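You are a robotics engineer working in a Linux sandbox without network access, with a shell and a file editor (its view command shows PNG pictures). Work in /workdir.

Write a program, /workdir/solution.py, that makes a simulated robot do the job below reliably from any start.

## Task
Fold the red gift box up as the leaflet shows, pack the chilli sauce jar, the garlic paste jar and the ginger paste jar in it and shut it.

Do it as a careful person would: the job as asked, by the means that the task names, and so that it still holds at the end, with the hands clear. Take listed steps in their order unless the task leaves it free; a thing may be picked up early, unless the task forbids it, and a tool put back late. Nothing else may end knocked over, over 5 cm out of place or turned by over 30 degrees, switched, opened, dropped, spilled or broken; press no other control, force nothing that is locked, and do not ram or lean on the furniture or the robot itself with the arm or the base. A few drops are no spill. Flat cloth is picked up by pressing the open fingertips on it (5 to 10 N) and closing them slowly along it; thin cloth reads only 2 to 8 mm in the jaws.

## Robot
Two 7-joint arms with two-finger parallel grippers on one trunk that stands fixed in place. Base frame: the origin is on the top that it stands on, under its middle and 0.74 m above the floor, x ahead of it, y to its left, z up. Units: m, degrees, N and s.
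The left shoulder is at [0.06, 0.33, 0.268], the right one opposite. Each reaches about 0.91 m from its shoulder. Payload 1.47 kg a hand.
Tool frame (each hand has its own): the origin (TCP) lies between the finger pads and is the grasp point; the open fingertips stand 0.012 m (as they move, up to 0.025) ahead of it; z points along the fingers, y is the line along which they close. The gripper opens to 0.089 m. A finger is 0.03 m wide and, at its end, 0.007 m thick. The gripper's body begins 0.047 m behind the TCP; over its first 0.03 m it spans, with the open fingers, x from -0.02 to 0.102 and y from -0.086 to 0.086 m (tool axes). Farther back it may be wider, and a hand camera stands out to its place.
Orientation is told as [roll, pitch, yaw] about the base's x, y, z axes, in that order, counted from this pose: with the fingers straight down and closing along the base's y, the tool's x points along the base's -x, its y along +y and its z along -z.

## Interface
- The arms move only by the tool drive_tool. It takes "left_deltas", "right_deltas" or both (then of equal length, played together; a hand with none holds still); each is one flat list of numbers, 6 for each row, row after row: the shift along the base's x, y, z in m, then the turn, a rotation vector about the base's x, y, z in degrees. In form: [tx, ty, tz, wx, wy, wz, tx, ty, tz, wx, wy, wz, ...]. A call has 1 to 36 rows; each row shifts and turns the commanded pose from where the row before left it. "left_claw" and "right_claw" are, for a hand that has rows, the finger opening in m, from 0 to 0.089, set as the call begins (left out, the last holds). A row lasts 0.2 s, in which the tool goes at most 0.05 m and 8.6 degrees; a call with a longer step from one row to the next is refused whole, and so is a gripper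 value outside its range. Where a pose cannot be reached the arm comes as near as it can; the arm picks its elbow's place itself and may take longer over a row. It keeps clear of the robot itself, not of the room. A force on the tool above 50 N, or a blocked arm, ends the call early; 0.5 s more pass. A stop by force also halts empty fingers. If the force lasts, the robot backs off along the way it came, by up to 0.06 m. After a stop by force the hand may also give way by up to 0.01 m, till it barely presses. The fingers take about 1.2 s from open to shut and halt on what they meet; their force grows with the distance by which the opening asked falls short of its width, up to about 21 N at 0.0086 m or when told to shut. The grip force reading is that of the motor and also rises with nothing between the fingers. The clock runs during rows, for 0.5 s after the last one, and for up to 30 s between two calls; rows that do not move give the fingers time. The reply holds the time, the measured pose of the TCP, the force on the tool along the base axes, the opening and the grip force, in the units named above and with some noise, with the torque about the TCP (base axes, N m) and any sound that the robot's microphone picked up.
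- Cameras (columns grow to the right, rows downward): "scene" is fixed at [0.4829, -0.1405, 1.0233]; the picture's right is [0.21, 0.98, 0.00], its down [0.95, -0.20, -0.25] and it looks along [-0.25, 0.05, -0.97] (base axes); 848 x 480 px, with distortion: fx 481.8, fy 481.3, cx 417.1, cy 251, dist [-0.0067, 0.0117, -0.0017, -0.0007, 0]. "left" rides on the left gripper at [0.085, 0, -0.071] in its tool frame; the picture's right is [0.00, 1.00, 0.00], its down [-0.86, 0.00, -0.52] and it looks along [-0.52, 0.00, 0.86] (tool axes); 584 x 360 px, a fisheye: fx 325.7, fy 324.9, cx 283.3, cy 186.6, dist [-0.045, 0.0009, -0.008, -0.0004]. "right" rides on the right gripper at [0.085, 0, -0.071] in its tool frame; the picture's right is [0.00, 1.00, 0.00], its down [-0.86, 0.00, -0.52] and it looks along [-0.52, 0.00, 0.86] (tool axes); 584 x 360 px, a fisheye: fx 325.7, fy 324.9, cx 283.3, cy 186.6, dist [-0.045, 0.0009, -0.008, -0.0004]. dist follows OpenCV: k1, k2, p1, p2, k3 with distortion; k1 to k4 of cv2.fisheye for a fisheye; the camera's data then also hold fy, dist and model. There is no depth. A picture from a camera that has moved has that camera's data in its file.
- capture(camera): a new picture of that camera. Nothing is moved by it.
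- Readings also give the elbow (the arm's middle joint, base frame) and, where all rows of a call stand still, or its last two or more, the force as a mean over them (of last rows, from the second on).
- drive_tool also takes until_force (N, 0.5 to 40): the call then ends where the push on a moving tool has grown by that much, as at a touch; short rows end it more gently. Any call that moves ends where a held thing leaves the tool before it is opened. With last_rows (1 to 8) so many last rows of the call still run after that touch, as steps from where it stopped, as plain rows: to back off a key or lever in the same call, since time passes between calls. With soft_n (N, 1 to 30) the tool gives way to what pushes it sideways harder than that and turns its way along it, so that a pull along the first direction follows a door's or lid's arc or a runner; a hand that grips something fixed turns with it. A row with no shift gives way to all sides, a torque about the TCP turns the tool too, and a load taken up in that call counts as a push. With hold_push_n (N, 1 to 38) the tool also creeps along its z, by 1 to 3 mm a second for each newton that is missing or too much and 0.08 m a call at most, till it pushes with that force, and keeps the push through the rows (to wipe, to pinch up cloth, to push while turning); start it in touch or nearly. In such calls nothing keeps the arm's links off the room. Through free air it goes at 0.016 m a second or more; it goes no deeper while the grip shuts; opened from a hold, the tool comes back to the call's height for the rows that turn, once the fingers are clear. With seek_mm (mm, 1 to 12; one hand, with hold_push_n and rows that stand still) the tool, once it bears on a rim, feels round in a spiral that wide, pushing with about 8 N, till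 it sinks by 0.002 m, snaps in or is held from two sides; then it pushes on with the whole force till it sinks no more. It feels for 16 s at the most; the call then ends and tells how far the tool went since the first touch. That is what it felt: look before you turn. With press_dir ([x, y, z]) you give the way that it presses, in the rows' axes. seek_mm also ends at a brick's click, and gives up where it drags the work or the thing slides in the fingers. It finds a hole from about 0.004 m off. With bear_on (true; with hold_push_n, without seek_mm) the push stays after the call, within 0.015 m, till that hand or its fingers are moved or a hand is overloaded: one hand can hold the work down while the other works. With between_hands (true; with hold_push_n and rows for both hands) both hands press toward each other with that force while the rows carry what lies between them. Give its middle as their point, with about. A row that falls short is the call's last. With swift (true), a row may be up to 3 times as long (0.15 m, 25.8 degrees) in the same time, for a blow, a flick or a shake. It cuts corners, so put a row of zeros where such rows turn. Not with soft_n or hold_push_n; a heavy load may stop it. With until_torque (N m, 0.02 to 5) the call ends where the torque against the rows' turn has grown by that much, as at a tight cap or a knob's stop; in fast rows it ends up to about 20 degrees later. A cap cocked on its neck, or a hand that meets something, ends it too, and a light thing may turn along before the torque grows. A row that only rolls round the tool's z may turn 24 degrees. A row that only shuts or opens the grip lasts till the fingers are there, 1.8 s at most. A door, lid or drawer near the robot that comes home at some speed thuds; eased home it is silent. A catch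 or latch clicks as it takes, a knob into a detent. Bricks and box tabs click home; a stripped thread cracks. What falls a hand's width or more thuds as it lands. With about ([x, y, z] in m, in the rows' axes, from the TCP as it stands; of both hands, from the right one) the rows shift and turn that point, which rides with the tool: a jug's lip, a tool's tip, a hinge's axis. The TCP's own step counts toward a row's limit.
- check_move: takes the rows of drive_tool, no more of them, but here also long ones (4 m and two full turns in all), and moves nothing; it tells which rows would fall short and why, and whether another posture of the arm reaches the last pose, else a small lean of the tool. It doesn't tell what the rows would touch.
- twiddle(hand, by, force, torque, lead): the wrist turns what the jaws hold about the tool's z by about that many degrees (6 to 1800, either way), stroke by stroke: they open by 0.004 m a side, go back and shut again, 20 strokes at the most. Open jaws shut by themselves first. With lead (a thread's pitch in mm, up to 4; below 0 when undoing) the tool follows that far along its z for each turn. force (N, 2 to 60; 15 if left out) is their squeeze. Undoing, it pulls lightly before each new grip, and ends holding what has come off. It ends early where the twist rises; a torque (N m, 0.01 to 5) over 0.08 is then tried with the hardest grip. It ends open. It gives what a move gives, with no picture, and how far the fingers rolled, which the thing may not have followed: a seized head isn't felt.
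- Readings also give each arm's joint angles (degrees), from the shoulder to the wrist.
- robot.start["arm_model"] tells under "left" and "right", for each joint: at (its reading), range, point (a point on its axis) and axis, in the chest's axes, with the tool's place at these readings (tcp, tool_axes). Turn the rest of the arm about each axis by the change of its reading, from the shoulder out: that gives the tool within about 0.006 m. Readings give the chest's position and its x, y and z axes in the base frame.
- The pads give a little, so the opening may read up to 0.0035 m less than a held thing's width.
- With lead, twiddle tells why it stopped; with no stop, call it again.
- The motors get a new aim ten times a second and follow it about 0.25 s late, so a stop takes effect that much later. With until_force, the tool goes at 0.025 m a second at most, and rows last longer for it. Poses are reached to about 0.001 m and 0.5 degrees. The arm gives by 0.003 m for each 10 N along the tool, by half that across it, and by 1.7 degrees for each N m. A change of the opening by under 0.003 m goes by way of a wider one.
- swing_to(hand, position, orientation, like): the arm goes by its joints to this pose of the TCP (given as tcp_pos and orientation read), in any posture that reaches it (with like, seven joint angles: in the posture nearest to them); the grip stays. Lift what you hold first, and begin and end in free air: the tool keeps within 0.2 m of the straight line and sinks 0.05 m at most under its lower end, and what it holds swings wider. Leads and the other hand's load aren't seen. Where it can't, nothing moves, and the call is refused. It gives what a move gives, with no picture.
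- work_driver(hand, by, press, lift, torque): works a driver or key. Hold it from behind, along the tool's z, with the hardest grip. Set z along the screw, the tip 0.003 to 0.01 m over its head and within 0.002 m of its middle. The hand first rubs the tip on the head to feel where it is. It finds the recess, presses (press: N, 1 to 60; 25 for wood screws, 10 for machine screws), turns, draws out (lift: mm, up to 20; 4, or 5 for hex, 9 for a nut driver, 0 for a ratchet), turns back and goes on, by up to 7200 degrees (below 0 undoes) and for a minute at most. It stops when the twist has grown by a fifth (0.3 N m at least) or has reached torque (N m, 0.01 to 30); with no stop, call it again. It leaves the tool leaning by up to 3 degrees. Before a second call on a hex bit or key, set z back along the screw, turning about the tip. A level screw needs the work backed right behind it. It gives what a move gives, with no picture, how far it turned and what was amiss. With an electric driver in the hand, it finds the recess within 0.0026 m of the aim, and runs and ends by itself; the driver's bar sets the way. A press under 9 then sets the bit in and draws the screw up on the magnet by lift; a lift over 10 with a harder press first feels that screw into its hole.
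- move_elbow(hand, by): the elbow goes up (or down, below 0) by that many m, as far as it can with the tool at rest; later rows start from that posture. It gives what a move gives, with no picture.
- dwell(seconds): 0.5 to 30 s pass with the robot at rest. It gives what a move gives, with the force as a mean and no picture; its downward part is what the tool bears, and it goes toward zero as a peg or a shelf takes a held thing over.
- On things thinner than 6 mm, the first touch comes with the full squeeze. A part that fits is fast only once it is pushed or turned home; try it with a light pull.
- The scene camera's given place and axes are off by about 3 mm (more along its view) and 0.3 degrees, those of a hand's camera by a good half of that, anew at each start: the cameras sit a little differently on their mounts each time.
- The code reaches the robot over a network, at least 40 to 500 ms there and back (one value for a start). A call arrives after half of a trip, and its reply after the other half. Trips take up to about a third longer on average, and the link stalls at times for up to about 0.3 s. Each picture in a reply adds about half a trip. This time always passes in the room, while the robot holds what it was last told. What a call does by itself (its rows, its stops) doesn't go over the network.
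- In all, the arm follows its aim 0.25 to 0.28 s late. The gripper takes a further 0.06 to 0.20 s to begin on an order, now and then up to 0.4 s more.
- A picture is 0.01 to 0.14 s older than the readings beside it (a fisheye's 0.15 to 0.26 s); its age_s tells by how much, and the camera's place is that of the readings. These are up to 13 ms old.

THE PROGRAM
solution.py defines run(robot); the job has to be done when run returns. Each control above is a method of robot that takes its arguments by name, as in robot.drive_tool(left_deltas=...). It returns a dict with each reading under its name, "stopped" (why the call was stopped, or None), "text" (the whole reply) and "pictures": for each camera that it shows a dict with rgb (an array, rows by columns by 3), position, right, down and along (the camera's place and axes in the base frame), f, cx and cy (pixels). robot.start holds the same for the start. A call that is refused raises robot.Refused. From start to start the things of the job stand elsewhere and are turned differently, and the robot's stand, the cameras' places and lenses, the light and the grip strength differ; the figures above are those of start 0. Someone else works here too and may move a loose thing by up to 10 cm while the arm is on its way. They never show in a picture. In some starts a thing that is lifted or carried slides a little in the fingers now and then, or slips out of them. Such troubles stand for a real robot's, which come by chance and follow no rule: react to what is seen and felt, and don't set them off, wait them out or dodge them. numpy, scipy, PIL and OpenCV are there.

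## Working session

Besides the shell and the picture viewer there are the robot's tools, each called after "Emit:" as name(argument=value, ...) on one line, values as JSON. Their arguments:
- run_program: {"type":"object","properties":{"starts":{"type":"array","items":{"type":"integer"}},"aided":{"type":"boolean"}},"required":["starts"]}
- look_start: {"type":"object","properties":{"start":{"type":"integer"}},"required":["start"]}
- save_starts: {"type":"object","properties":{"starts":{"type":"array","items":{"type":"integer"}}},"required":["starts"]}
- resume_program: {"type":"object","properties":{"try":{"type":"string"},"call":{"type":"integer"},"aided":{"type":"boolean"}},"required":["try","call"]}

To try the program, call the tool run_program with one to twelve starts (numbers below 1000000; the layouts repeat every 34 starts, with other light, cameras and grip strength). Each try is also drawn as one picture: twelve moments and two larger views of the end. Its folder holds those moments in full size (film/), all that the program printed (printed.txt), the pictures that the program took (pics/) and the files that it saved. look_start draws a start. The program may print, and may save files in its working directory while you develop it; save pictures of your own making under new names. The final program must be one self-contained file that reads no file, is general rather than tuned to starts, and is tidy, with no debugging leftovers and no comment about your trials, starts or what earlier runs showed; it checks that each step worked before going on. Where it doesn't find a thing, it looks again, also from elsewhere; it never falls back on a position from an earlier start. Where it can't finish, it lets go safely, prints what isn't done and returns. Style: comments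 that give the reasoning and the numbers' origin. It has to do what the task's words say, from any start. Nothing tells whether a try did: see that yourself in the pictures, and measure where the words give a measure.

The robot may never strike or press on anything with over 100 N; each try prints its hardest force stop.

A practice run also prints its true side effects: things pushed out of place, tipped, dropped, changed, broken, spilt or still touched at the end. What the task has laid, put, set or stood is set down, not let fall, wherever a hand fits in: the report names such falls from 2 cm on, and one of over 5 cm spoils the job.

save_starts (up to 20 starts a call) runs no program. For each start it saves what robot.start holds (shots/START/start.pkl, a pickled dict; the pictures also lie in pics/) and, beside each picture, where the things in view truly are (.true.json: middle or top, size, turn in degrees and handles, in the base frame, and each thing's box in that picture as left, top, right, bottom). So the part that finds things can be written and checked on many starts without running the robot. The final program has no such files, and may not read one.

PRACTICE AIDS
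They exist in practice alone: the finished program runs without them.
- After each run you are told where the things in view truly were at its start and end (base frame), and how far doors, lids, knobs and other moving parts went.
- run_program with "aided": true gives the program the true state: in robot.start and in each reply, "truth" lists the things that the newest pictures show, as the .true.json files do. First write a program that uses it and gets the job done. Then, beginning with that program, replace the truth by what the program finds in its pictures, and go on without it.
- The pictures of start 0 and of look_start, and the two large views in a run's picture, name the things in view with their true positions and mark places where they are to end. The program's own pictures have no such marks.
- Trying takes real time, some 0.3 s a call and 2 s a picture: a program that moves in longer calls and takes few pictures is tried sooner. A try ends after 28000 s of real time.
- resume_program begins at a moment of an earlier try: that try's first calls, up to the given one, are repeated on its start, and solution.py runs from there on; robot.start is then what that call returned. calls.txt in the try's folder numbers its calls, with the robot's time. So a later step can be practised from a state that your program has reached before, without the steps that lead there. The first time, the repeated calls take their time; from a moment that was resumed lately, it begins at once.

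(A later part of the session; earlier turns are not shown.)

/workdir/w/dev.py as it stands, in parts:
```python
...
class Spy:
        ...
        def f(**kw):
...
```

```bash
cd /workdir; cat runs/087_start35/log.txt | cut -c1-200; grep -n "leaflet\|carry_caged" runs/087_start35/trace.txt | grep -v look_around | cut -d'|' -f1 | cut -d: -f2- | cut -c1-130 | head -90
```

```text
[68s] survey: box 82,-163,-83  | est  ey0.48
jars [[362, -459], [183, 199], [23, -479]] wall 769
[170s] 0 slide the leaflet aside: box 82,-163,-83  | est  ey0.50
[205s] 1 clear the table: box 82,-163,-83 err 1.1 0.2 0.06  ey0.48
  jars [[269, 344], [363, -460], [23, -479]] []
[348s] 2 turn the blank round: box 192,34,24 err 0.3 -0.7 -0.06  ey0.49
[389s] 3 lay the blank straight: box 257,-5,84 err 0.1 -0.3 0.06  ey0.47
[443s] 4 raise the front wall: box 256,-6,84 err -1.0 -0.7 0.13 f=54 | est f=63 ey0.45
[714s] 5 raise the back wall: box 292,40,92 err -0.2 -0.7 0.08 be+=-8 f=24 ey0.47
[717s] 6 crease the back wall: box 292,40,92  | est b=83 be+=-10 be-=-10 f=26 ey0.43
[755s] 7 crease the front wall: box 288,40,90 err -0.6 -0.4 -0.01 be+=-8 f=81 ey0.44
[832s] 8 fold the ears in: box 265,-31,65 err -0.2 -1.0 -0.14 be+=88 f=76 fe+=90 ey0.45
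[919s] 9 fold the ears in: box 264,29,116 err 0.0 -0.2 -0.28 be-=88 f=76 fe+=90 fe-=90 ey0.45
  ** heard: click, click 977.8
[995s] 10 roll a side wall in: box 248,-21,78 err 0.1 -0.8 0.02 be+=90 be-=88 f=89 fe+=90 fe-=90 i+=96 o+=90 r+=84 | est fe+=98 fe-=95 ey0.46
  ** heard: click, click 1044.0
[1058s] 11 roll a side wall in: box 232,-1,91 err -0.1 -0.1 -0.15 be+=90 f=89 fe-=90 i+=98 i-=99 o+=90 o-=90 r+=82 r-=80 | est fe-=96 ey0.45
[1188s] 12 pack the jars: box 234,-0,90 err 0.2 -0.3 -0.03 be+=90 f=86 fe+=90 fe-=90 i+=98 i-=99 o+=90 o-=90 r+=82 r-=80 | est fe+=98 fe-=96 ey0.46
  jars [] [[-1, -5], [-54, -5], [50, -5]]
[1232s] 13 crease the tuck flap: box 231,2,90 err 0.1 -0.5 -0.03 tf=58 fe+=90 fe-=90 i+=99 i-=99 o+=90 o-=90 r+=80 r-=80 | est fe+=98 fe-=96 ey0.45
[1319s] 14 shut the lid: box 222,3,87 b=91 tf=88 f=86 fe+=90 i+=97 i-=98 l=91 o+=90 o-=90 r+=84 r-=82 w+=88 w-=88 | est tf=83 fe+=98 w+=78 w-=78 ey0.49
[1423s] 15 put the leaflet back: box 222,2,87  | est b=90 be+=90 be-=90 tf=84 f=87 fe+=98 fe-=96 i+=99 i-=99 l=94 o+=90 o-=90 r+=81 r-=81 w+=77 w-=78 ey0.49
43 100 slide_leaflet<<module> L*385,314,253 F-0,-0,-1 w89.0 R*269,-375,268 F0,0,0 w88.8 ey315,-404  
45 105 slide_leaflet<<module> L*506,218,196 F0,-0,-0 w49.8 R 269,-375,268 F0,0,-0 w88.8 ey357,-404  
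46 108 slide_leaflet<<module> L*508,159,188 F-0,-0,-0 w49.8 R 269,-375,268 F1,1,-0 w88.8 ey343,-404  
47 111 pinch<slide_leaflet L*507,159,188 F-1,-0,2 w4.0 R 269,-375,268 F-0,-0,0 w88.8 ey344,-404  
48 129 slide_leaflet<<module> L*510,-272,190 F-0,4,5 w2.9 R 269,-375,268 F0,-1,0 w88.8 ey194,-404  
49 132 slide_leaflet<<module> L*510,-273,190 F0,-0,0 w39.9 R 269,-375,268 F-0,0,0 w88.8 ey194,-404  
50 137 slide_leaflet<<module> L*383,313,257 F0,1,0 w39.9 R 269,-375,268 F1,0,1 w88.8 ey321,-404  
92 212 carry_caged<turn_blank L*199,-10,40 F0,-0,-0 w0.0 R*223,-270,42 F0,0,-1 w0.0 ey247,-342  
93 214 settle<carry_caged L*193,-11,38 F-0,-0,0 w0.0 R*225,-269,43 F-0,0,-0 w0.0 ey247,-342  
97 216 carry_caged<turn_blank L*193,-10,24 F0,0,1 w0.0 R*226,-270,30 F-0,0,-0 w0.0 ey232,-336  
98 218 carry_caged<turn_blank L*192,-10,25 F-0,-0,0 w0.0 R*226,-270,29 F0,-0,-0 w0.0 ey229,-336  
99 220 carry_caged<turn_blank L*195,8,26 F0,0,0 w0.0 R*248,-249,28 F-2,-2,5 w0.0 ey248,-332  
100 222 carry_caged<turn_blank L*196,26,24 F-0,-2,4 w0.0 R*273,-227,27 F-0,0,-0 w0.0 ey265,-330  
101 225 carry_caged<turn_blank L*197,46,25 F-0,-0,-0 w0.0 R*304,-206,27 F-0,-0,1 w0.0 ey275,-325  
102 228 carry_caged<turn_blank L*197,60,26 F-0,0,0 w0.0 R*325,-179,27 F-1,-1,4 w0.0 ey279,-312  
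103 230 carry_caged<turn_blank L*196,73,24 F-1,-2,3 w0.0 R*345,-153,27 F-3,-3,9 w0.0 ey281,-302  
104 232 carry_caged<turn_blank L*196,88,25 F0,0,0 w0.0 R*364,-125,27 F-4,-4,13 w0.0 ey288,-286  
105 235 carry_caged<turn_blank L*198,99,24 F-0,-0,0 w0.0 R*381,-98,27 F-3,-3,9 w0.0 ey295,-276  
106 238 carry_caged<turn_blank L*197,108,26 F0,-0,-0 w0.0 R*397,-72,27 F-2,-3,10 w0.0 ey294,-264  
107 240 carry_caged<turn_blank L*198,117,25 F-0,0,-0 w0.0 R*412,-48,27 F-2,-4,10 w0.0 ey302,-255  
108 242 carry_caged<turn_blank L*199,123,25 F-0,1,1 w0.0 R*426,-22,27 F-1,-4,9 w0.0 ey304,-244  
109 244 carry_caged<turn_blank L*201,129,26 F-0,0,0 w0.0 R*438,4,27 F-2,-4,9 w0.0 ey305,-229  
110 247 carry_caged<turn_blank L*202,135,26 F-1,-0,2 w0.0 R*450,30,27 F-1,-4,9 w0.0 ey307,-217  
111 249 carry_caged<turn_blank L*204,142,26 F-0,1,1 w0.0 R*460,55,27 F-2,-3,9 w0.0 ey306,-204  
112 251 carry_caged<turn_blank L*206,145,26 F0,0,1 w0.0 R*470,80,27 F-1,-4,8 w0.0 ey306,-191  
113 253 carry_caged<turn_blank L*209,149,26 F-0,1,0 w0.0 R*478,103,27 F-1,-3,8 w0.0 ey304,-177  
114 255 carry_caged<turn_blank L*208,148,154 F-0,1,-0 w0.0 R*478,103,156 F-0,0,0 w0.0 ey349,-207  
122 264 carry_caged<turn_blank L*236,152,39 F0,-0,-1 w0.0 R*482,44,39 F0,0,-0 w0.0 ey310,-206  
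123 266 settle<carry_caged L*233,153,38 F0,0,-0 w0.0 R*476,47,39 F-0,0,0 w0.0 ey312,-206  
127 268 carry_caged<turn_blank L*233,153,26 F-0,-0,0 w0.0 R*475,48,25 F-0,0,-0 w0.0 ey306,-204  
128 270 carry_caged<turn_blank L*233,153,26 F0,0,-0 w0.0 R*475,48,25 F0,-0,-0 w0.0 ey306,-204  
129 271 carry_caged<turn_blank L*232,154,25 F0,0,0 w0.0 R*476,50,25 F-0,-0,0 w0.0 ey307,-199  
130 272 carry_caged<turn_blank L*231,153,25 F-0,-0,-0 w0.0 R*477,55,27 F1,-1,3 w0.0 ey306,-199  
131 274 carry_caged<turn_blank L*230,154,25 F-0,-0,1 w0.0 R*477,59,27 F0,-2,4 w0.0 ey305,-196  
132 275 carry_caged<turn_blank L*228,154,26 F-0,0,-0 w0.0 R*478,63,27 F1,-2,4 w0.0 ey304,-196  
133 276 carry_caged<turn_blank L*226,154,26 F0,0,0 w0.0 R*477,67,27 F0,-3,7 w0.0 ey305,-193  
134 277 carry_caged<turn_blank L*225,153,27 F1,0,2 w0.0 R*478,70,27 F-0,-3,8 w0.0 ey304,-193  
135 279 carry_caged<turn_blank L*223,152,26 F1,1,2 w0.0 R*478,75,27 F0,-3,7 w0.0 ey305,-191  
136 280 carry_caged<turn_blank L*221,152,26 F-0,-0,0 w0.0 R*478,78,27 F0,-3,7 w0.0 ey309,-188  
137 281 carry_caged<turn_blank L*221,151,26 F0,2,3 w0.0 R*478,82,27 F0,-4,9 w0.0 ey303,-187  
138 282 carry_caged<turn_blank L*218,150,26 F-0,0,0 w0.0 R*478,87,27 F-0,-4,9 w0.0 ey308,-185  
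139 284 carry_caged<turn_blank L*217,150,26 F-0,-0,-0 w0.0 R*478,90,27 F0,-4,9 w0.0 ey310,-182  
140 285 carry_caged<turn_blank L*215,150,26 F-0,0,0 w0.0 R*478,94,27 F0,-4,8 w0.0 ey310,-177  
141 286 carry_caged<turn_blank L*214,150,26 F0,-0,0 w0.0 R*478,97,27 F0,-4,9 w0.0 ey308,-175  
142 288 carry_caged<turn_blank L*212,149,26 F-0,0,-0 w0.0 R*478,102,27 F2,-4,9 w0.0 ey307,-177  
143 289 carry_caged<turn_blank L*212,149,26 F-0,0,0 w0.0 R*477,106,27 F1,-3,8 w0.0 ey307,-174  
144 291 carry_caged<turn_blank L*213,149,156 F0,0,-1 w0.0 R*473,106,154 F-1,-0,0 w0.0 ey352,-200  
152 300 carry_caged<turn_blank L*496,27,37 F0,-0,-0 w0.0 R*138,-28,37 F0,0,-1 w0.0 ey272,-300  
153 302 settle<carry_caged L*496,28,38 F0,-0,0 w0.0 R*137,-29,38 F-0,0,0 w0.0 ey274,-302  
157 304 carry_caged<turn_blank L*496,29,26 F0,0,-0 w0.0 R*138,-29,26 F-0,-0,-0 w0.0 ey271,-293  
158 306 carry_caged<turn_blank L*495,29,26 F0,-0,0 w0.0 R*138,-29,25 F0,0,-0 w0.0 ey271,-293  
159 308 carry_caged<turn_blank L*488,48,27 F1,-2,5 w0.0 R*139,-50,25 F-0,-0,-0 w0.0 ey281,-304  
160 310 carry_caged<turn_blank L*477,67,27 F2,-2,6 w0.0 R*144,-70,26 F-1,-0,2 w0.0 ey287,-316  
161 312 carry_caged<turn_blank L*466,88,27 F2,-2,6 w0.0 R*150,-90,25 F-0,-0,0 w0.0 ey295,-326  
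162 314 carry_caged<turn_blank L*452,108,27 F1,-3,8 w0.0 R*160,-108,25 F-0,0,0 w0.0 ey304,-334  
163 316 carry_caged<turn_blank L*433,126,27 F2,-2,8 w0.0 R*172,-126,26 F-1,0,1 w0.0 ey306,-338  
164 319 carry_caged<turn_blank L*415,141,27 F3,-3,10 w0.0 R*185,-140,27 F0,-1,-0 w0.0 ey307,-340  
165 321 carry_caged<turn_blank L*394,155,27 F4,-3,11 w0.0 R*198,-152,27 F0,-0,0 w0.0 ey306,-338  
166 323 carry_caged<turn_blank L*369,167,27 F5,-1,11 w0.0 R*217,-163,27 F-0,-0,0 w0.0 ey307,-333  
167 326 carry_caged<turn_blank L*345,174,27 F5,-1,12 w0.0 R*234,-172,26 F-0,-0,0 w0.0 ey304,-327  
168 328 carry_caged<turn_blank L*318,179,27 F5,-1,12 w0.0 R*256,-179,27 F-0,-0,-0 w0.0 ey304,-326  
169 330 carry_caged<turn_blank L*293,180,27 F5,-0,12 w0.0 R*276,-181,25 F-0,0,2 w0.0 ey303,-322  
170 332 carry_caged<turn_blank L*266,179,27 F4,1,11 w0.0 R*294,-180,25 F-0,-0,3 w0.0 ey308,-317  
171 334 carry_caged<turn_blank L*256,178,28 F-0,1,2 w0.0 R*300,-179,24 F0,1,0 w0.0 ey308,-315 stopped in row 4 (right hand): the f
196 357 carry_caged<slide_blank L*309,161,42 F-0,0,-0 w0.0 R*79,-99,38 F0,1,-0 w0.0 ey296,-392  
197 358 settle<carry_caged L*309,159,42 F0,0,-0 w0.0 R 79,-99,38 F0,0,-0 w0.0 ey294,-391  
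201 361 carry_caged<slide_blank L*310,158,29 F0,0,-0 w0.0 R*79,-98,25 F0,0,-0 w0.0 ey293,-364  
202 362 carry_caged<slide_blank L*310,158,29 F-0,0,-0 w0.0 R*79,-98,25 F-0,0,-0 w0.0 ey293,-364  
203 365 carry_caged<slide_blank L*300,168,28 F1,0,0 w0.0 R*110,-119,26 F-0,-1,0 w0.0 ey294,-378  
204 368 carry_caged<slide_blank L*289,176,29 F0,1,0 w0.0 R*141,-133,27 F-2,1,6 w0.0 ey298,-378  
205 370 carry_caged<slide_blank L*275,182,30 F-0,0,0 w0.0 R*174,-147,27 F-2,0,4 w0.0 ey297,-370  
206 373 carry_caged<slide_blank L*260,184,28 F-0,0,-0 w0.0 R*208,-157,27 F-4,1,9 w0.0 ey303,-355  
207 376 carry_caged<slide_blank L*245,182,28 F0,0,0 w0.0 R*244,-162,27 F-5,-1,13 w0.0 ey303,-337  
208 378 carry_caged<slide_blank L*231,175,28 F1,2,2 w0.0 R*278,-164,27 F-4,1,10 w0.0 ey299,-325  
209 381 carry_caged<slide_blank L*215,167,28 F-0,0,-0 w0.0 R*311,-163,27 F-4,-0,10 w0.0 ey301,-313  
210 383 carry_caged<slide_blank L*201,155,29 F-0,0,0 w0.0 R*346,-158,27 F-4,-0,9 w0.0 ey298,-303  
211 385 carry_caged<slide_blank L*201,154,158 F0,0,1 w0.0 R*346,-160,155 F0,-1,-0 w0.0 ey330,-360  
748 1353 slide_leaflet<<module> L*386,315,256 F0,-1,0 w88.3 R*272,-374,266 F0,0,0 w88.7 ey306,-382  
750 1358 slide_leaflet<<module> L*499,-215,197 F0,-0,-0 w49.7 R 272,-374,266 F-0,-0,0 w88.7 ey236,-382  
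751 1362 slide_leaflet<<module> L*499,-276,187 F1,-0,0 w49.7 R 272,-374,266 F-1,0,0 w88.7 ey201,-382  
752 1364 pinch<slide_leaflet L*499,-276,188 F-1,-0,1 w3.1 R 272,-374,266 F-0,0,-0 w88.7 ey201,-382  
753 1382 slide_leaflet<<module> L*508,160,188 F-0,-2,5 w3.1 R 272,-374,266 F-0,-0,-0 w88.7 ey355,-382  
754 1385 slide_leaflet<<module> L*508,160,187 F0,-0,0 w40.0 R 272,-374,266 F-0,0,-0 w88.7 ey355,-382  
755 1390 slide_leaflet<<module> L*386,316,254 F-1,0,-1 w40.0 R 272,-374,266 F0,0,-0 w88.7 ey297,-382  
```

View /workdir/runs/087_start35/film.png

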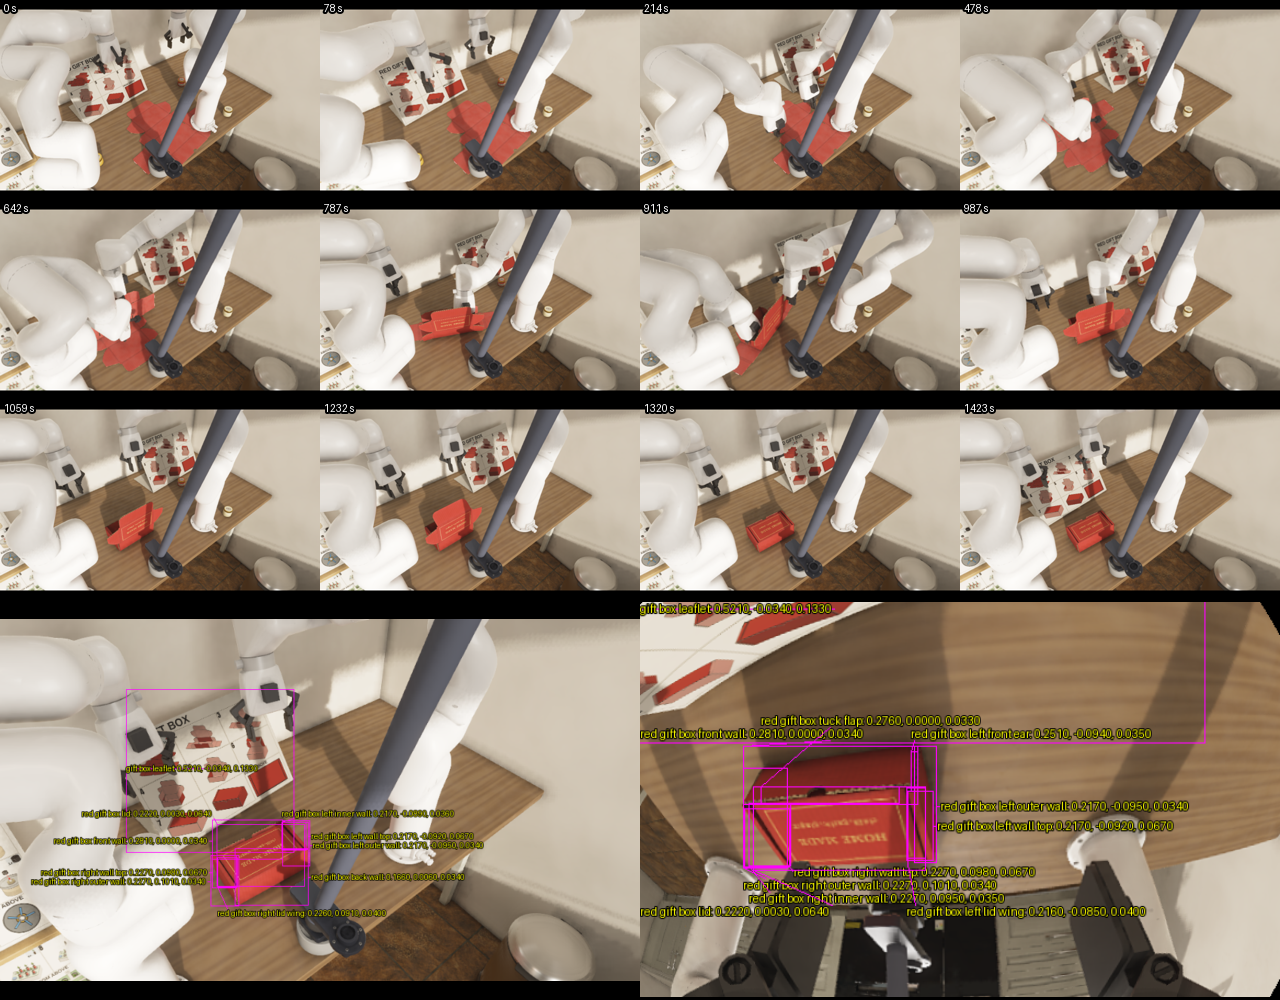

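```bash
cd /workdir && awk '$2>=440 && $2<=716' runs/087_start35/trace.txt | cut -d'|' -f1 | grep -v "press<\|lift_front" | cut -c1-125 | head -90
```

```text
248 441 stand_back<watch L*383,151,254 F0,0,-0 w0.0 R*388,-150,255 F-0,0,0 w0.0 ey302,-328  
249 443 settle<stand_back L 383,151,254 F-0,0,-0 w0.0 R*385,-149,255 F-0,0,-0 w0.0 ey302,-328  
253 446 mark<<module> L 383,151,254 F-0,-0,0 w0.0 R 385,-149,255 F-0,0,-0 w0.0 ey302,-328  
254 449 raise_back_wall<<module> L*358,276,240 F1,-0,-1 w0.0 R 385,-149,255 F0,-0,-0 w0.0 ey317,-328  
255 453 take_hold<raise_back_wall L 358,276,240 F-0,-0,0 w0.0 R*344,-59,97 F0,-0,-0 w44.1 ey319,-278  
259 457 take_hold<raise_back_wall L 358,276,240 F0,1,0 w0.0 R*323,-57,48 F0,1,1 w44.1 ey319,-261  
260 460 pinch<take_hold L 358,276,240 F-0,0,0 w0.0 R*324,-56,52 F-2,0,6 w2.8 ey319,-263  
261 463 slide_box<raise_back_wall L 358,276,240 F0,0,0 w0.0 R*418,-3,52 F-3,-1,9 w2.8 ey319,-222  
262 466 raise_back_wall<<module> L*228,60,83 F0,1,-0 w0.0 R 418,-3,52 F-1,-2,8 w2.8 ey319,-222  
263 467 pin<raise_back_wall L*230,59,34 F0,-0,-1 w0.0 R 418,-3,52 F-2,-1,9 w2.8 ey271,-222  
264 469 pin<raise_back_wall L*230,60,26 F-2,7,16 w0.0 R 418,-3,52 F-3,-1,9 w2.8 ey262,-222  
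277 490 raise_back_wall<<module> L 229,60,26 F-4,3,24 w0.0 R*306,-5,174 F5,-11,20 w2.8 ey262,-303  
278 494 raise_back_wall<<module> L 230,60,26 F-4,3,24 w0.0 R*389,-5,133 F7,-3,6 w3.2 ey262,-252  
279 495 unpin<raise_back_wall L*218,61,63 F-0,-1,0 w0.0 R 383,-3,128 F1,1,1 w2.6 ey311,-249  
280 499 raise_back_wall<<module> L*297,252,218 F0,0,0 w0.0 R 383,-3,128 F-1,-0,-0 w2.6 ey284,-249  
281 502 raise_back_wall<<module> L 297,252,218 F0,0,-0 w0.0 R*421,-4,57 F-3,-5,19 w4.1 ey284,-221  
282 504 slide_box<raise_back_wall L 297,252,218 F1,-0,-0 w0.0 R*368,-2,59 F10,-0,16 w2.5 ey284,-230  
283 506 pin_side_flap<raise_back_wall L*249,251,82 F0,-0,-0 w0.0 R 367,-2,59 F9,0,18 w2.5 ey308,-230  
284 507 pin<pin_side_flap L*250,252,36 F0,-0,-0 w0.0 R 367,-2,58 F8,0,18 w2.5 ey308,-230  
285 509 pin<pin_side_flap L*251,252,28 F-5,2,13 w0.0 R 367,-2,58 F8,-0,18 w2.5 ey307,-230  
296 524 raise_back_wall<<module> L 251,252,28 F-2,1,25 w0.0 R*367,-2,58 F1,-0,-0 w40.2 ey309,-234  
297 526 raise_back_wall<<module> L 251,252,28 F-2,0,24 w0.0 R*383,-4,112 F0,0,0 w40.2 ey309,-244  
298 531 push_back_wall_over<raise_back_wall L 251,252,28 F-3,1,25 w0.0 R*111,-148,214 F0,-0,-0 w0.0 ey309,-498  
299 534 push_back_wall_over<raise_back_wall L 251,252,28 F-2,0,24 w0.0 R*68,-94,92 F-0,-0,0 w0.0 ey309,-469  
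300 540 push_back_wall_over<raise_back_wall L 251,252,28 F-2,1,25 w0.0 R*317,-69,119 F0,0,-0 w0.0 ey309,-324  
301 544 push_back_wall_over<raise_back_wall L 251,252,28 F-2,1,25 w0.0 R*260,1,65 F-0,1,-0 w0.0 ey309,-285  
302 546 crush<push_back_wall_over L 251,252,28 F-2,1,25 w0.0 R*267,2,59 F-0,0,0 w0.0 ey309,-279  
303 548 crush<push_back_wall_over L 251,252,28 F-2,1,25 w0.0 R*270,2,53 F-0,0,0 w0.0 ey309,-272  
304 552 push_back_wall_over<raise_back_wall L 251,252,28 F-1,0,24 w0.0 R*312,-70,123 F-0,1,1 w0.0 ey309,-327  
305 560 push_back_wall_over<raise_back_wall L 251,252,28 F-2,1,25 w0.0 R*381,-150,195 F0,-1,-1 w0.0 ey309,-337  
306 562 unpin<raise_back_wall L*257,266,134 F0,-1,-0 w0.0 R 381,-150,195 F-0,-1,0 w0.0 ey302,-338  
307 564 stand_back<watch L*385,150,252 F0,0,0 w0.0 R*385,-148,255 F-0,-0,0 w0.0 ey299,-323  
308 565 settle<stand_back L*384,150,255 F0,0,-0 w0.0 R 385,-148,255 F-0,-0,0 w0.0 ey300,-323  
312 570 raise_front_wall<raise_back_wall L*254,58,95 F0,1,-0 w0.0 R*448,-43,144 F0,-1,-1 w0.0 ey329,-282  
313 572 pin<raise_front_wall L*256,58,39 F0,-0,-0 w0.0 R 448,-43,145 F0,-0,0 w0.0 ey293,-282  
317 574 pin<raise_front_wall L*255,57,29 F-0,0,1 w0.0 R 448,-43,144 F0,0,-0 w0.0 ey287,-282  
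326 588 raise_front_wall<raise_back_wall L 256,57,28 F-7,4,30 w0.0 R*441,11,27 F0,0,-0 w0.0 ey290,-231  
327 592 raise_front_wall<raise_back_wall L 256,56,28 F-7,4,30 w0.0 R*354,10,66 F4,0,-0 w0.0 ey290,-244  
328 594 raise_front_wall<raise_back_wall L 256,56,28 F-6,4,30 w0.0 R*423,12,80 F0,0,-0 w0.0 ey290,-245  
329 596 unpin<raise_front_wall L*246,70,119 F0,-1,0 w0.0 R 423,11,80 F0,0,0 w0.0 ey346,-245  
330 600 stand_back<watch L*381,149,257 F0,0,0 w0.0 R*385,-149,255 F-0,-0,0 w0.0 ey292,-325  
331 601 settle<stand_back L*385,150,256 F-0,-0,-0 w0.0 R 385,-149,255 F-0,0,-0 w0.0 ey294,-324  
335 605 raise_back_wall<<module> L*360,276,239 F-0,1,-0 w0.0 R 385,-149,255 F0,1,-1 w0.0 ey306,-324  
336 609 take_hold<raise_back_wall L 360,276,239 F0,0,0 w0.0 R*385,-0,96 F-0,-0,0 w43.2 ey306,-256  
340 613 take_hold<raise_back_wall L 360,276,239 F0,0,0 w0.0 R*363,-1,46 F0,0,0 w43.2 ey306,-249  
341 616 pinch<take_hold L 360,276,239 F0,-0,-0 w0.0 R*363,-1,46 F0,-0,0 w2.8 ey306,-249  
342 618 slide_box<raise_back_wall L 360,276,239 F0,1,0 w0.0 R*419,-3,47 F0,-0,0 w2.8 ey306,-243  
343 621 raise_back_wall<<module> L*231,61,84 F-1,0,0 w0.0 R 419,-3,47 F-1,0,-0 w2.8 ey315,-243  
344 622 pin<raise_back_wall L*234,62,39 F1,-0,0 w0.0 R 419,-3,47 F-0,-0,1 w2.8 ey272,-243  
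345 624 pin<raise_back_wall L*233,61,27 F1,1,5 w0.0 R 419,-3,47 F0,0,1 w2.8 ey262,-243  
356 642 raise_back_wall<<module> L 233,61,28 F-3,3,26 w0.0 R*302,-4,163 F2,-2,-4 w2.8 ey261,-298  
357 646 raise_back_wall<<module> L 234,61,27 F1,1,21 w0.0 R*382,-3,127 F-4,2,-5 w2.8 ey259,-264  
358 648 unpin<raise_back_wall L*223,63,63 F0,-0,0 w0.0 R 384,-4,129 F0,0,-0 w2.8 ey302,-266  
359 651 raise_back_wall<<module> L*302,251,221 F1,0,-0 w0.0 R 384,-4,129 F-0,1,-1 w2.8 ey266,-266  
360 654 raise_back_wall<<module> L 302,251,221 F0,-0,-1 w0.0 R*419,-3,47 F-0,0,2 w2.8 ey266,-242  
361 656 slide_box<raise_back_wall L 302,251,221 F0,-0,-1 w0.0 R*356,-5,48 F0,-0,1 w2.8 ey266,-250  
362 658 pin_side_flap<raise_back_wall L*254,250,86 F0,-1,-1 w0.0 R 356,-5,48 F0,0,2 w2.8 ey294,-250  
363 660 pin<pin_side_flap L*254,249,40 F1,0,-0 w0.0 R 357,-5,48 F-0,-0,1 w2.8 ey295,-250  
364 662 pin<pin_side_flap L*255,250,29 F-2,0,8 w0.0 R 356,-5,48 F0,0,-1 w2.8 ey294,-246  
371 672 raise_back_wall<<module> L 255,250,28 F-3,2,26 w0.0 R*357,-5,48 F1,0,-1 w39.9 ey297,-246  
372 673 raise_back_wall<<module> L 255,250,28 F-4,2,28 w0.0 R*384,-6,110 F-1,-0,-0 w39.9 ey297,-261  
373 678 push_back_wall_over<raise_back_wall L 255,250,28 F-3,1,26 w0.0 R*112,-149,214 F-0,-0,0 w0.0 ey297,-465  
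374 682 push_back_wall_over<raise_back_wall L 255,250,28 F-3,2,26 w0.0 R*70,-92,92 F-1,0,1 w0.0 ey297,-466  
375 687 push_back_wall_over<raise_back_wall L 256,250,27 F-2,2,25 w0.0 R*317,-69,117 F-1,-0,1 w0.0 ey297,-322  
376 692 push_back_wall_over<raise_back_wall L 256,250,27 F-2,2,25 w0.0 R*260,2,66 F-1,-0,1 w0.0 ey297,-281  
377 694 crush<push_back_wall_over L 256,250,28 F-2,2,25 w0.0 R*266,2,60 F-5,-2,7 w0.0 ey297,-277  
378 695 crush<push_back_wall_over L 256,250,27 F-1,2,25 w0.0 R*272,3,55 F-5,-6,17 w0.0 ey297,-274  
379 697 crush<push_back_wall_over L 256,250,27 F-1,2,25 w0.0 R*274,3,54 F-6,-6,17 w0.0 ey297,-271  
380 701 push_back_wall_over<raise_back_wall L 256,250,27 F-0,2,26 w0.0 R*313,-69,122 F0,1,1 w0.0 ey297,-324  
381 709 push_back_wall_over<raise_back_wall L 256,250,27 F-0,2,24 w0.0 R*384,-150,193 F0,0,-0 w0.0 ey297,-334  
382 710 unpin<raise_back_wall L*267,261,137 F-0,-1,-0 w0.0 R 383,-150,193 F0,0,1 w0.0 ey275,-334  
383 713 stand_back<watch L*385,149,253 F0,-0,0 w0.0 R*385,-147,252 F-0,0,0 w0.0 ey290,-320  
384 714 settle<stand_back L 385,149,253 F0,-0,0 w0.0 R*386,-150,255 F-0,-0,0 w0.0 ey290,-324  
```

```bash
cd /workdir && for d in runs/0[67]*; do [ -f $d/trace.txt ] && python3 - $d <<'E'
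import sys,re
d=sys.argv[1]; F=[]
for l in open(d+'/trace.txt'):
    if l.split()[2].startswith('slide_blank'):
        F.append([int(x) for x in re.findall(r' F-?\d+,-?\d+,(-?\d+)',l)])
if F: print(d[5:],len(F),''.join(str(min(9,max(0,f[0]))) for f in F),''.join(str(min(9,max(0,f[1]))) for f in F))
E
done | tail -40
```

```text
065_start40 16 0772004990047990 0591049980036990
065_start41 10 0591078840 0580047970
065_start65 9 059108851 069406990
065_start66 9 059900870 059900770
065_start67 5 09980 03970
065_start83 18 099920591069910591 057900591047900591
065_start85 15 069000699007881 047900598005970
065_start89 21 049992079208887008780 002791058303699006950
065_start92 21 027000688000699009980 057800479900786006981
065_start96 13 0692069106781 0471069007990
067_start47 12 000100101130 000010000000
067_start54 48 000100000101000001100000000000000000000000000000 000014424460000012213340011000011230002000000000
067_start67 12 000000000001 000001110000
067_start83 12 000500107790 000030000000
067_start85 24 000000011000000000000000 000367987890000011210000
067_start89 24 000499979770000000000200 000000003000021001000000
067_start92 48 000000000000000400001000000000000000000001003001 000389989980000023344451000101344450000013114420
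069_start36 24 000003000001000010001000 000569999990000000136760
069_start43 12 011010000010 001010000000
069_start54 24 000010000000000000001000 000020144540000000000001
069_start66 12 000000000000 000050010000
069_start83 12 000001857990 000300100000
069_start92 24 000102100000000001000011 000468898991000035586780
069_start97 12 000005003010 000567799880
077_start112 12 000100300001 000346689990
077_start114 12 000000010000 000000001000
077_start115 12 003411116000 000378999980
077_start117 24 000210679990000000101000 000000000300000000000010
077_start118 12 000000001000 000689989790
077_start119 16 0000001000000000 0000000022466680
077_start120 24 000444885810000356668680 001000000000011000012000
077_start123 12 000033444410 000000000000
077_start124 12 000011545760 021001000000
077_start155 12 000000000010 000004676770
```

```bash
cd /workdir && ls && wc -l src/* && cat build.py | head -80
```

```text
__pycache__
build.py
last.sh
mk.sh
pics
res.py
runs
shots
solution.py
src
start0
tr.sh
w
   268 src/a_geometry.py
   203 src/b_arms.py
   432 src/c_eyes.py
   129 src/d_bench.py
   606 src/e_folding.py
   294 src/f_packing.py
   223 src/g_job.py
  2155 total
#!/usr/bin/env python3
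# build.py final | build.py [truth] [last=N] [from=RUN:STEP] [hook=file]
import sys,glob,json,os,py_compile
src=''.join(open(f).read() for f in sorted(glob.glob('/workdir/src/*.py'))); a=dict((x.split('=')+[1])[:2] for x in sys.argv[1:])
if 'final' not in a:
    R=None
    if 'from' in a:
        r,k=a['from'].split(':'); d=sorted(glob.glob(f'/workdir/runs/{r}*'))[0]
        R=[m for m in map(json.loads,open(d+'/marks.txt')) if m[0]==k][-1]
        c=min((c for c in (l.split() for l in open(d+'/calls.txt')) if c[3]=='dwell'),key=lambda c:abs(float(c[1])-R[1])); print('try',d[9:],'call',c[0])
    src+=open('/workdir/w/dev.py').read()+(open(a['hook']).read() if 'hook' in a else '')+f"\nUSE_TRUTH={'truth' in a}; LAST={a.get('last',99)}; RESUME={R!r}\n"
open('/workdir/solution.py','w').write(src); py_compile.compile('/workdir/solution.py',doraise=True)
```

```bash
cd /workdir && cat src/g_job.py src/d_bench.py
```

```text
# ------------------------------------------------------------------------------------------------
# The job
# ------------------------------------------------------------------------------------------------

# Notches in the blank's outline: the point where two edges meet, and the normals of these edges.
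CORNER = np.array([(147.3, 57.5), (1, 0), (0, 1)])  # between side flap and back ear
WAIST = np.array([(107.5, 125), (0.782, -0.623), (0.484, 0.875)])  # between back ear and wing
LEAFLET_ASIDE = -270  # y of its left end: clear of the turning blank and of the hands


def in_notch(box, notch, azimuth, tilt, z=0.0):
    """Shut fingers in a notch; what is lower than the card stays 4 clear of it."""
    axes, normals = Stance(0, 0, 0, azimuth, tilt).pose.axes, notch[1:]
    sole = np.array([(-x, y, 0) for x in (0, min(29, 3 / sin(tilt + 0.1))) for y in (-6.5, 6.5)]) @ axes.T @ box.axes
    place = notch[0] + np.linalg.solve(normals, 4 - (sole[:, :2] @ normals.T).min(axis=0))
    return Stance(*box.put((*place, z), axes, NEAR_EDGE).place, azimuth, tilt)


def in_corner(box, hand, end, tilt, inward, z=0.0):
    """At the back (end = 1) or front (-1) ear. The camera points to the box's front, less `inward`."""
    return in_notch(box, CORNER * (SIGN[hand], end), box.yaw - 90 - SIGN[hand] * inward, tilt, z)


class Step(NamedTuple):
    what: str
    act: callable
    done: callable
    unsure: tuple = ()  # the folds that are measured afresh afterwards
    with_jars: bool = False
    tries: int = 4


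class Job(Folding, Packing):
    blank_stays = False
    leaflet_home = None

    def steps(self):
        def folded(least, *names):
            return lambda: all(self.box.folds[name] >= least for name in names)

        def ears(side, end):
            names = ("back ear" + end, "front ear" + end)
            return Step("fold the ears in", lambda: self.fold_ears(side), folded(EAR_IN, *names), names)

        def side_wall(side):
            return Step("roll a side wall in", lambda: self.fold_side(side), lambda: side in self.latched)

        def leaflet_to(what, goal):
            return Step(what, lambda: self.slide_leaflet(goal()),
                        lambda: not self.leaflet or length(vec(*self.find_leaflet()) - goal()) < 15)

        return [
            leaflet_to("slide the leaflet aside", lambda: self.leaflet_home._replace(y=LEAFLET_ASIDE)),
            Step("clear the table", self.set_a_jar_aside, lambda: self.jars_stay or not self.awkward_jars(),
                 with_jars=True, tries=8),
            Step("turn the blank round", self.turn_blank, lambda: not self.box.is_turned_round()),
            Step("lay the blank straight", self.slide_blank, lambda: self.blank_stays or self.box.is_at(*LIFTING_PLACE)),
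            Step("raise the front wall", self.raise_front_wall, folded(FRONT_UP, "front"), ("front",), tries=5),
            Step("raise the back wall", self.raise_back_wall, folded(30, "back"), ("back", "front")),
            Step("crease the back wall", self.overfold_back_wall, folded(68, "back"), ("back",)),
            Step("crease the front wall", self.overfold_front_wall, folded(70, "front"), ("front",)),
            ears(-1, "+"), ears(1, "-"), side_wall(-1), side_wall(1),
            Step("pack the jars", self.pack_a_jar, lambda: len(self.packed) == 3, with_jars=True, tries=10),
            Step("crease the tuck flap", self.crease_tuck_flap, folded(45, "flap"), ("flap",)),
            Step("shut the lid", self.shut_lid, self.lid_is_shut, ("lid", "flap", "wing-", "wing+")),
            leaflet_to("put the leaflet back", lambda: self.leaflet_home),
        ]

    def find_leaflet(self):
        self.views = []
        for _ in range(2):
            for leaflet in filter(None, map(self.eyes.find_leaflet, self.look_around([across])[-2:])):
                self.leaflet = leaflet
                return leaflet
        raise Unfinished("the leaflet is not to be seen")

    def slide_leaflet(self, goal):
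        arms, first, last = self.arms, self.leaflet.grip, goal.grip
        arms.move({"left": [aside("left").pose], "right": [aside("right").pose, outward("right").pose]})
        way_in = [first.drawn_back(130).shifted(40 * UP), first.drawn_back(60)]
        if not arms.can_follow("left", way_in + [first, last], self.left_wall):
            raise Unfinished("the leaflet is out of reach")
        arms.go("left", *way_in, jaws=50, hold=2)
        if not arms.go("left", first, step=15, touch=4):
            raise Trouble("a finger landed on the leaflet")
        arms.pinch("left", 0.5, 10, "leaflet")
        if not arms.go("left", last, touch=15):
            raise Trouble("the leaflet has met something")
        arms.go("left", jaws=40, hold=4)
        arms.go("left", last.drawn_back(60), last.drawn_back(130).shifted(40 * UP), aside("left").pose)

    def turn_blank(self):
        """One of two strokes, since the arms would cross if the same notches were kept all the way round."""
        if wrap(self.box.yaw - HALF_TURNED[1]) < -10:
            goal, notches = HALF_TURNED, {"left": WAIST * (-1, 1), "right": WAIST}
        else:
            goal, notches = LIFTING_PLACE, {"left": CORNER, "right": -CORNER}

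        def finger(stage, hand, z):
            """Near its own shoulder, a hand has to lean forward."""
            reach = length(stage.point((*notches[hand][0], 0))[:2] - SHOULDER[hand])
            return in_notch(stage, notches[hand], 0, np.interp(reach, [190, 280], [25, 0]), z)

        stages = self.box.stages_to(*goal, 16)
        for hand in SIGN:
            way = [finger(stages[0], hand, 130)] + [finger(stage, hand, 0) for stage in stages[::3]]
            if (self.clearance(way, self.jars, shape=SHUT_HAND) < 5
                    or not self.arms.can_follow(hand, [stance.pose for stance in way], self.left_wall)):
                raise Unfinished("there is no room to turn the blank round")
        self.carry_caged(stages, finger)

    def slide_blank(self):
        stages = self.box.stages_to(*LIFTING_PLACE, 9)
        cage = self.choose_cage(stages[::4])
        if cage:
            self.carry_caged(stages, lambda stage, hand, z: in_corner(stage, hand, *cage[hand], z))
        else:  # an arm's base is in the way; the front wall is raised here and serves as a handle
            self.blank_stays = True

    def carry_caged(self, stages, finger):
        """Slide the flat blank through these stages. Fingertips cling to card no better than the table
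        does, so they do not press on it: they stand in two opposite notches, which cages it."""
        arms = self.arms

        def fingers(stage, z):
            return {hand: finger(stage, hand, z[hand]).pose for hand in SIGN}

        arms.move_both([fingers(stages[0], dict.fromkeys(SIGN, z)) for z in (130, 14)],
                       jaws=dict.fromkeys(SIGN, 0), hold=2)
        arms.settle(tolerance=1.2)
        self.check_box_is_still_there()
        z = dict.fromkeys(SIGN, 1.0)
        for stage in stages[:1] * 2 + stages[1:]:
            arms.move_both([fingers(stage, z)], step=5, hold=2)
            for hand in SIGN:  # the fingertips are to skim the table; the arm gives 0.25 mm to a newton
                height = stage.place_of(arms.pose(hand), NEAR_EDGE)[2] - arms.force(hand)[2] / 4
                z[hand] -= 0.6 * (height - 0.4)
        self.box = stages[-1]
        arms.move_both([fingers(self.box, dict.fromkeys(SIGN, z)) for z in (10, 130)], step=20)

    def choose_cage(self, stages):
        """For either hand the arguments of in_corner(), such that it is at ease and clear all the way; or None."""
        def options(hand, end):
            # Leaning forward keeps a wrist away from its shoulder. But in a front notch it turns
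            # a slope to the side flap's edge, which the card can get under.
            for tilt, inward in ((0, 0), (20, 0), (30, 0), (20, 45), (30, 45)):
                way = [in_corner(stage, hand, end, tilt, inward) for stage in stages]
                radius = min(stance.polar(hand)[0] for stance in way)
                gap = self.clearance(way, self.jars, shape=SHUT_HAND)
                poses = [stance.pose for stance in [way[0].at(160)] + way]
                if radius > NEAREST_WRIST[hand] + 10 and gap > 5 and self.arms.can_follow(hand, poses, self.left_wall):
                    effort = tilt / 20 + inward / 45 + max(0, 250 - radius) / 15 + max(0, 30 - gap) / 8
                    yield effort + 4 * (end < 0 < tilt), (end, tilt, inward)

        cages = []
        for end in (-1, 1):
            best = {hand: min(options(hand, end * SIGN[hand]), default=None) for hand in SIGN}
            # A finger behind the side flap that has to swing forward has the longer lever.
            leverage = end * wrap(stages[0].yaw - stages[-1].yaw) / 5
            if all(best.values()):
                cages.append((best["left"][0] + best["right"][0] - leverage, {hand: best[hand][1] for hand in SIGN}))
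        return min(cages, key=lambda cage: cage[0])[1] if cages else None

    def lid_is_shut(self):
        """The lid is level; a wing or the flap left outside would be folded by less than 60."""
        folds = self.box.folds
        return folds["back"] + folds["lid"] > 177 and min(folds["flap"], folds["wing-"], folds["wing+"]) > 60

    def survey(self):
        """Find the blank and the jars. The flat blank also serves to calibrate the cameras."""
        for hand in SIGN:
            self.arms.swing(hand, aside(hand).pose)
        self.stand_back()
        for lookouts in ([across], [across, outward]):
            self.views = self.eyes.look()
            views = self.look_around(lookouts)
            self.box = self.eyes.find_blank(views)
            if self.box:
                break
        else:
            raise Unfinished("the blank is not to be seen")
        self.left_wall = self.eyes.find_side_wall(views, "left")
        self.note_jars(self.eyes.find_jars(views))
        if self.box.is_turned_round():  # the leaflet stands behind the lid, so now it is where the hands work
            self.leaflet_home = self.find_leaflet()
            if self.eyes.find_side_wall(views, "right") < 440 - LEAFLET_ASIDE:
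                raise Unfinished("there is no room to set the leaflet aside")

    def carry_out(self, step):
        """Act and look, till the step is seen to be done."""
        if step.with_jars and (self.latched or len(self.jars) < 3):
            self.find_jars()
        troubles = 0
        for _ in range(step.tries):
            if step.done():
                return
            try:
                step.act()
            except (Trouble, self.arms.robot.Refused) as trouble:
                print(f"{step.what}: {trouble}")
                self.get_clear()
                troubles += 1
            if step.with_jars:
                self.find_jars(thoroughly=troubles > 1)
            else:
                self.watch(step.unsure)
        if not step.done():
            raise Unfinished("it did not work in several tries")


def run(robot):
    job = Job(robot)
    to_do = job.steps()
    try:
        job.survey()
        while to_do:
            job.carry_out(to_do[0])
            to_do.pop(0)
    except (Unfinished, Trouble, robot.Refused) as reason:
        job.get_clear()
        print(f"Stopped: {reason}. Not done: {'; '.join(step.what for step in to_do)}.")
        return
    print("The box is folded, packed with the three jars and shut.")
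# ------------------------------------------------------------------------------------------------
# What all steps share
# ------------------------------------------------------------------------------------------------

WRIST = 247  # from the TCP back to the wrist


class Stance(NamedTuple):
    """A hand with level jaws; its camera lies towards `azimuth`, and its wrist leans that way."""
    x: float
    y: float
    z: float
    azimuth: float
    tilt: float

    @property
    def pose(self):
        way = heading(self.azimuth)
        return Pose(vec(self.x, self.y, self.z), tool_axes(way * sin(self.tilt) + UP * cos(self.tilt), way))

    def at(self, z):
        return self._replace(z=z)

    def polar(self, hand):
        """The wrist's distance and bearing from the shoulder, height, twist of the hand, tilt."""
        wrist = vec(self.x, self.y) + WRIST * sin(self.tilt) * heading(self.azimuth)[:2] - SHOULDER[hand]
        bearing = np.degrees(np.arctan2(wrist[1], wrist[0]))
        return vec(length(wrist), bearing, self.z, wrap(self.azimuth - bearing), self.tilt)


def orbit(hand, first, last, tight=False):
    """A way round the shoulder. A straight one could fold the arm up or wind up its last joint.
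    A tight one keeps to the inner end's distance for half of the way, to get past the post."""
    stages = [first.polar(hand), last.polar(hand)]
    if tight:
        stages.insert(1, np.where([1, 0, 0, 1, 1], min(stages, key=lambda stage: stage[0]), np.mean(stages, axis=0)))
    stances = []
    for a, b in zip(stages, stages[1:]):
        for radius, bearing, z, twist, tilt in between(a, b, 1 + int(max(abs(b - a) / [90, 18, 90, 45, 20]))):
            x, y = SHOULDER[hand] + (radius * heading(bearing) - WRIST * sin(tilt) * heading(bearing + twist))[:2]
            stances.append(Stance(x, y, z, bearing + twist, tilt))
    return stances


def watching(hand):
    """In front of the box and clear of it, with all of it in the hand's camera."""
    return Stance(385, 150 * SIGN[hand], 255, 10 * SIGN[hand], 15)


def aside(hand):
    """Out of the other hand's way, and looking at the table on the hand's own side."""
    return Stance(385, 315 * SIGN[hand], 255, 10 * SIGN[hand], 15)


def across(hand):
    """Over the middle, looking between the arms."""
    return Stance(290, 30 * SIGN[hand], 300, -120 * SIGN[hand], -8)


def outward(hand):
    """Looking behind the hand's own arm."""
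    return Stance(270, 375 * SIGN[hand], 270, -35 * SIGN[hand], -5)


class Bench:
    """The arms, the cameras and what is known about the things."""

    def __init__(self, robot):
        self.arms = Arms(robot)
        self.eyes = Eyes(robot, self.arms)
        self.box = None
        self.views = []
        self.latched = set()  # the sides whose tabs have clicked
        self.leaflet = None  # known only where it stands ahead of the robot

    def stand_back(self):
        self.arms.move({hand: [watching(hand).pose] for hand in SIGN}, hold=2)
        for hand in SIGN:  # an elbow wanders off as the hand goes its rounds
            if abs(self.arms.joints(hand)[2] - POSTURE[hand][2]) > 10:
                self.arms.swing(hand, watching(hand).pose)
        self.arms.settle()

    def look(self, unsure=()):
        """Bring the box's place up to date, and the folds named as unsure."""
        self.views = self.eyes.look()
        return self.eyes.locate(self.box, self.views, unsure)

    def watch(self, unsure=()):
        self.stand_back()
        if not (self.look(unsure) or self.eyes.locate(self.box, self.look_around([across]), unsure, ANYWHERE, 180)):
            raise Unfinished("the box is not to be seen")

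    def look_around(self, lookouts, enough=lambda views: False):
        """Add pictures from either side to the last ones, and from these lookouts till there are enough."""
        self.arms.move({hand: [aside(hand).pose] for hand in SIGN}, jaws=dict.fromkeys(SIGN, 89), hold=4)
        views = self.views + self.eyes.look()
        for lookout in lookouts:
            for hand in SIGN:
                if not enough(views):
                    self.arms.go(hand, *[stance.pose for stance in orbit(hand, aside(hand), lookout(hand))], hold=2)
                    views += self.eyes.look([hand])
                    self.arms.go(hand, *[stance.pose for stance in orbit(hand, lookout(hand), aside(hand))])
        self.stand_back()
        return views

    def check_box_is_still_there(self):
        """A last look from close by, as someone may have moved the box while the hand was coming."""
        if self.eyes.has_moved(self.box, self.eyes.look()):
            raise Trouble("the box has been moved")

    def get_clear(self):
        """Let go of the card and draw both hands back along their fingers."""
        for hand in SIGN:
            pose = self.arms.pose(hand)
            if pose.place[2] > 200 and pose.place[0] > 300:
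                continue
            width = self.arms.width(hand)
            try:
                if width > 40 and self.arms.jaws[hand] == 0:  # a jar is never let fall
                    self.arms.go(hand, pose.shifted(UP * (30 - pose.place[2])), step=5, touch=4)
                    pose, width = self.arms.pose(hand), 56
                self.arms.go(hand, self.arms.aim[hand].drawn_back(2), jaws=max(width, 28) if width > 1 else 0, hold=4)
                self.arms.go(hand, pose.drawn_back(90), step=10)
                place, axes = self.arms.aim[hand]
                self.arms.go(hand, Pose(vec(place[0], place[1], max(place[2], 170)), axes), step=20)
            except Trouble as trouble:
                print(f"while getting clear: {trouble}")
```

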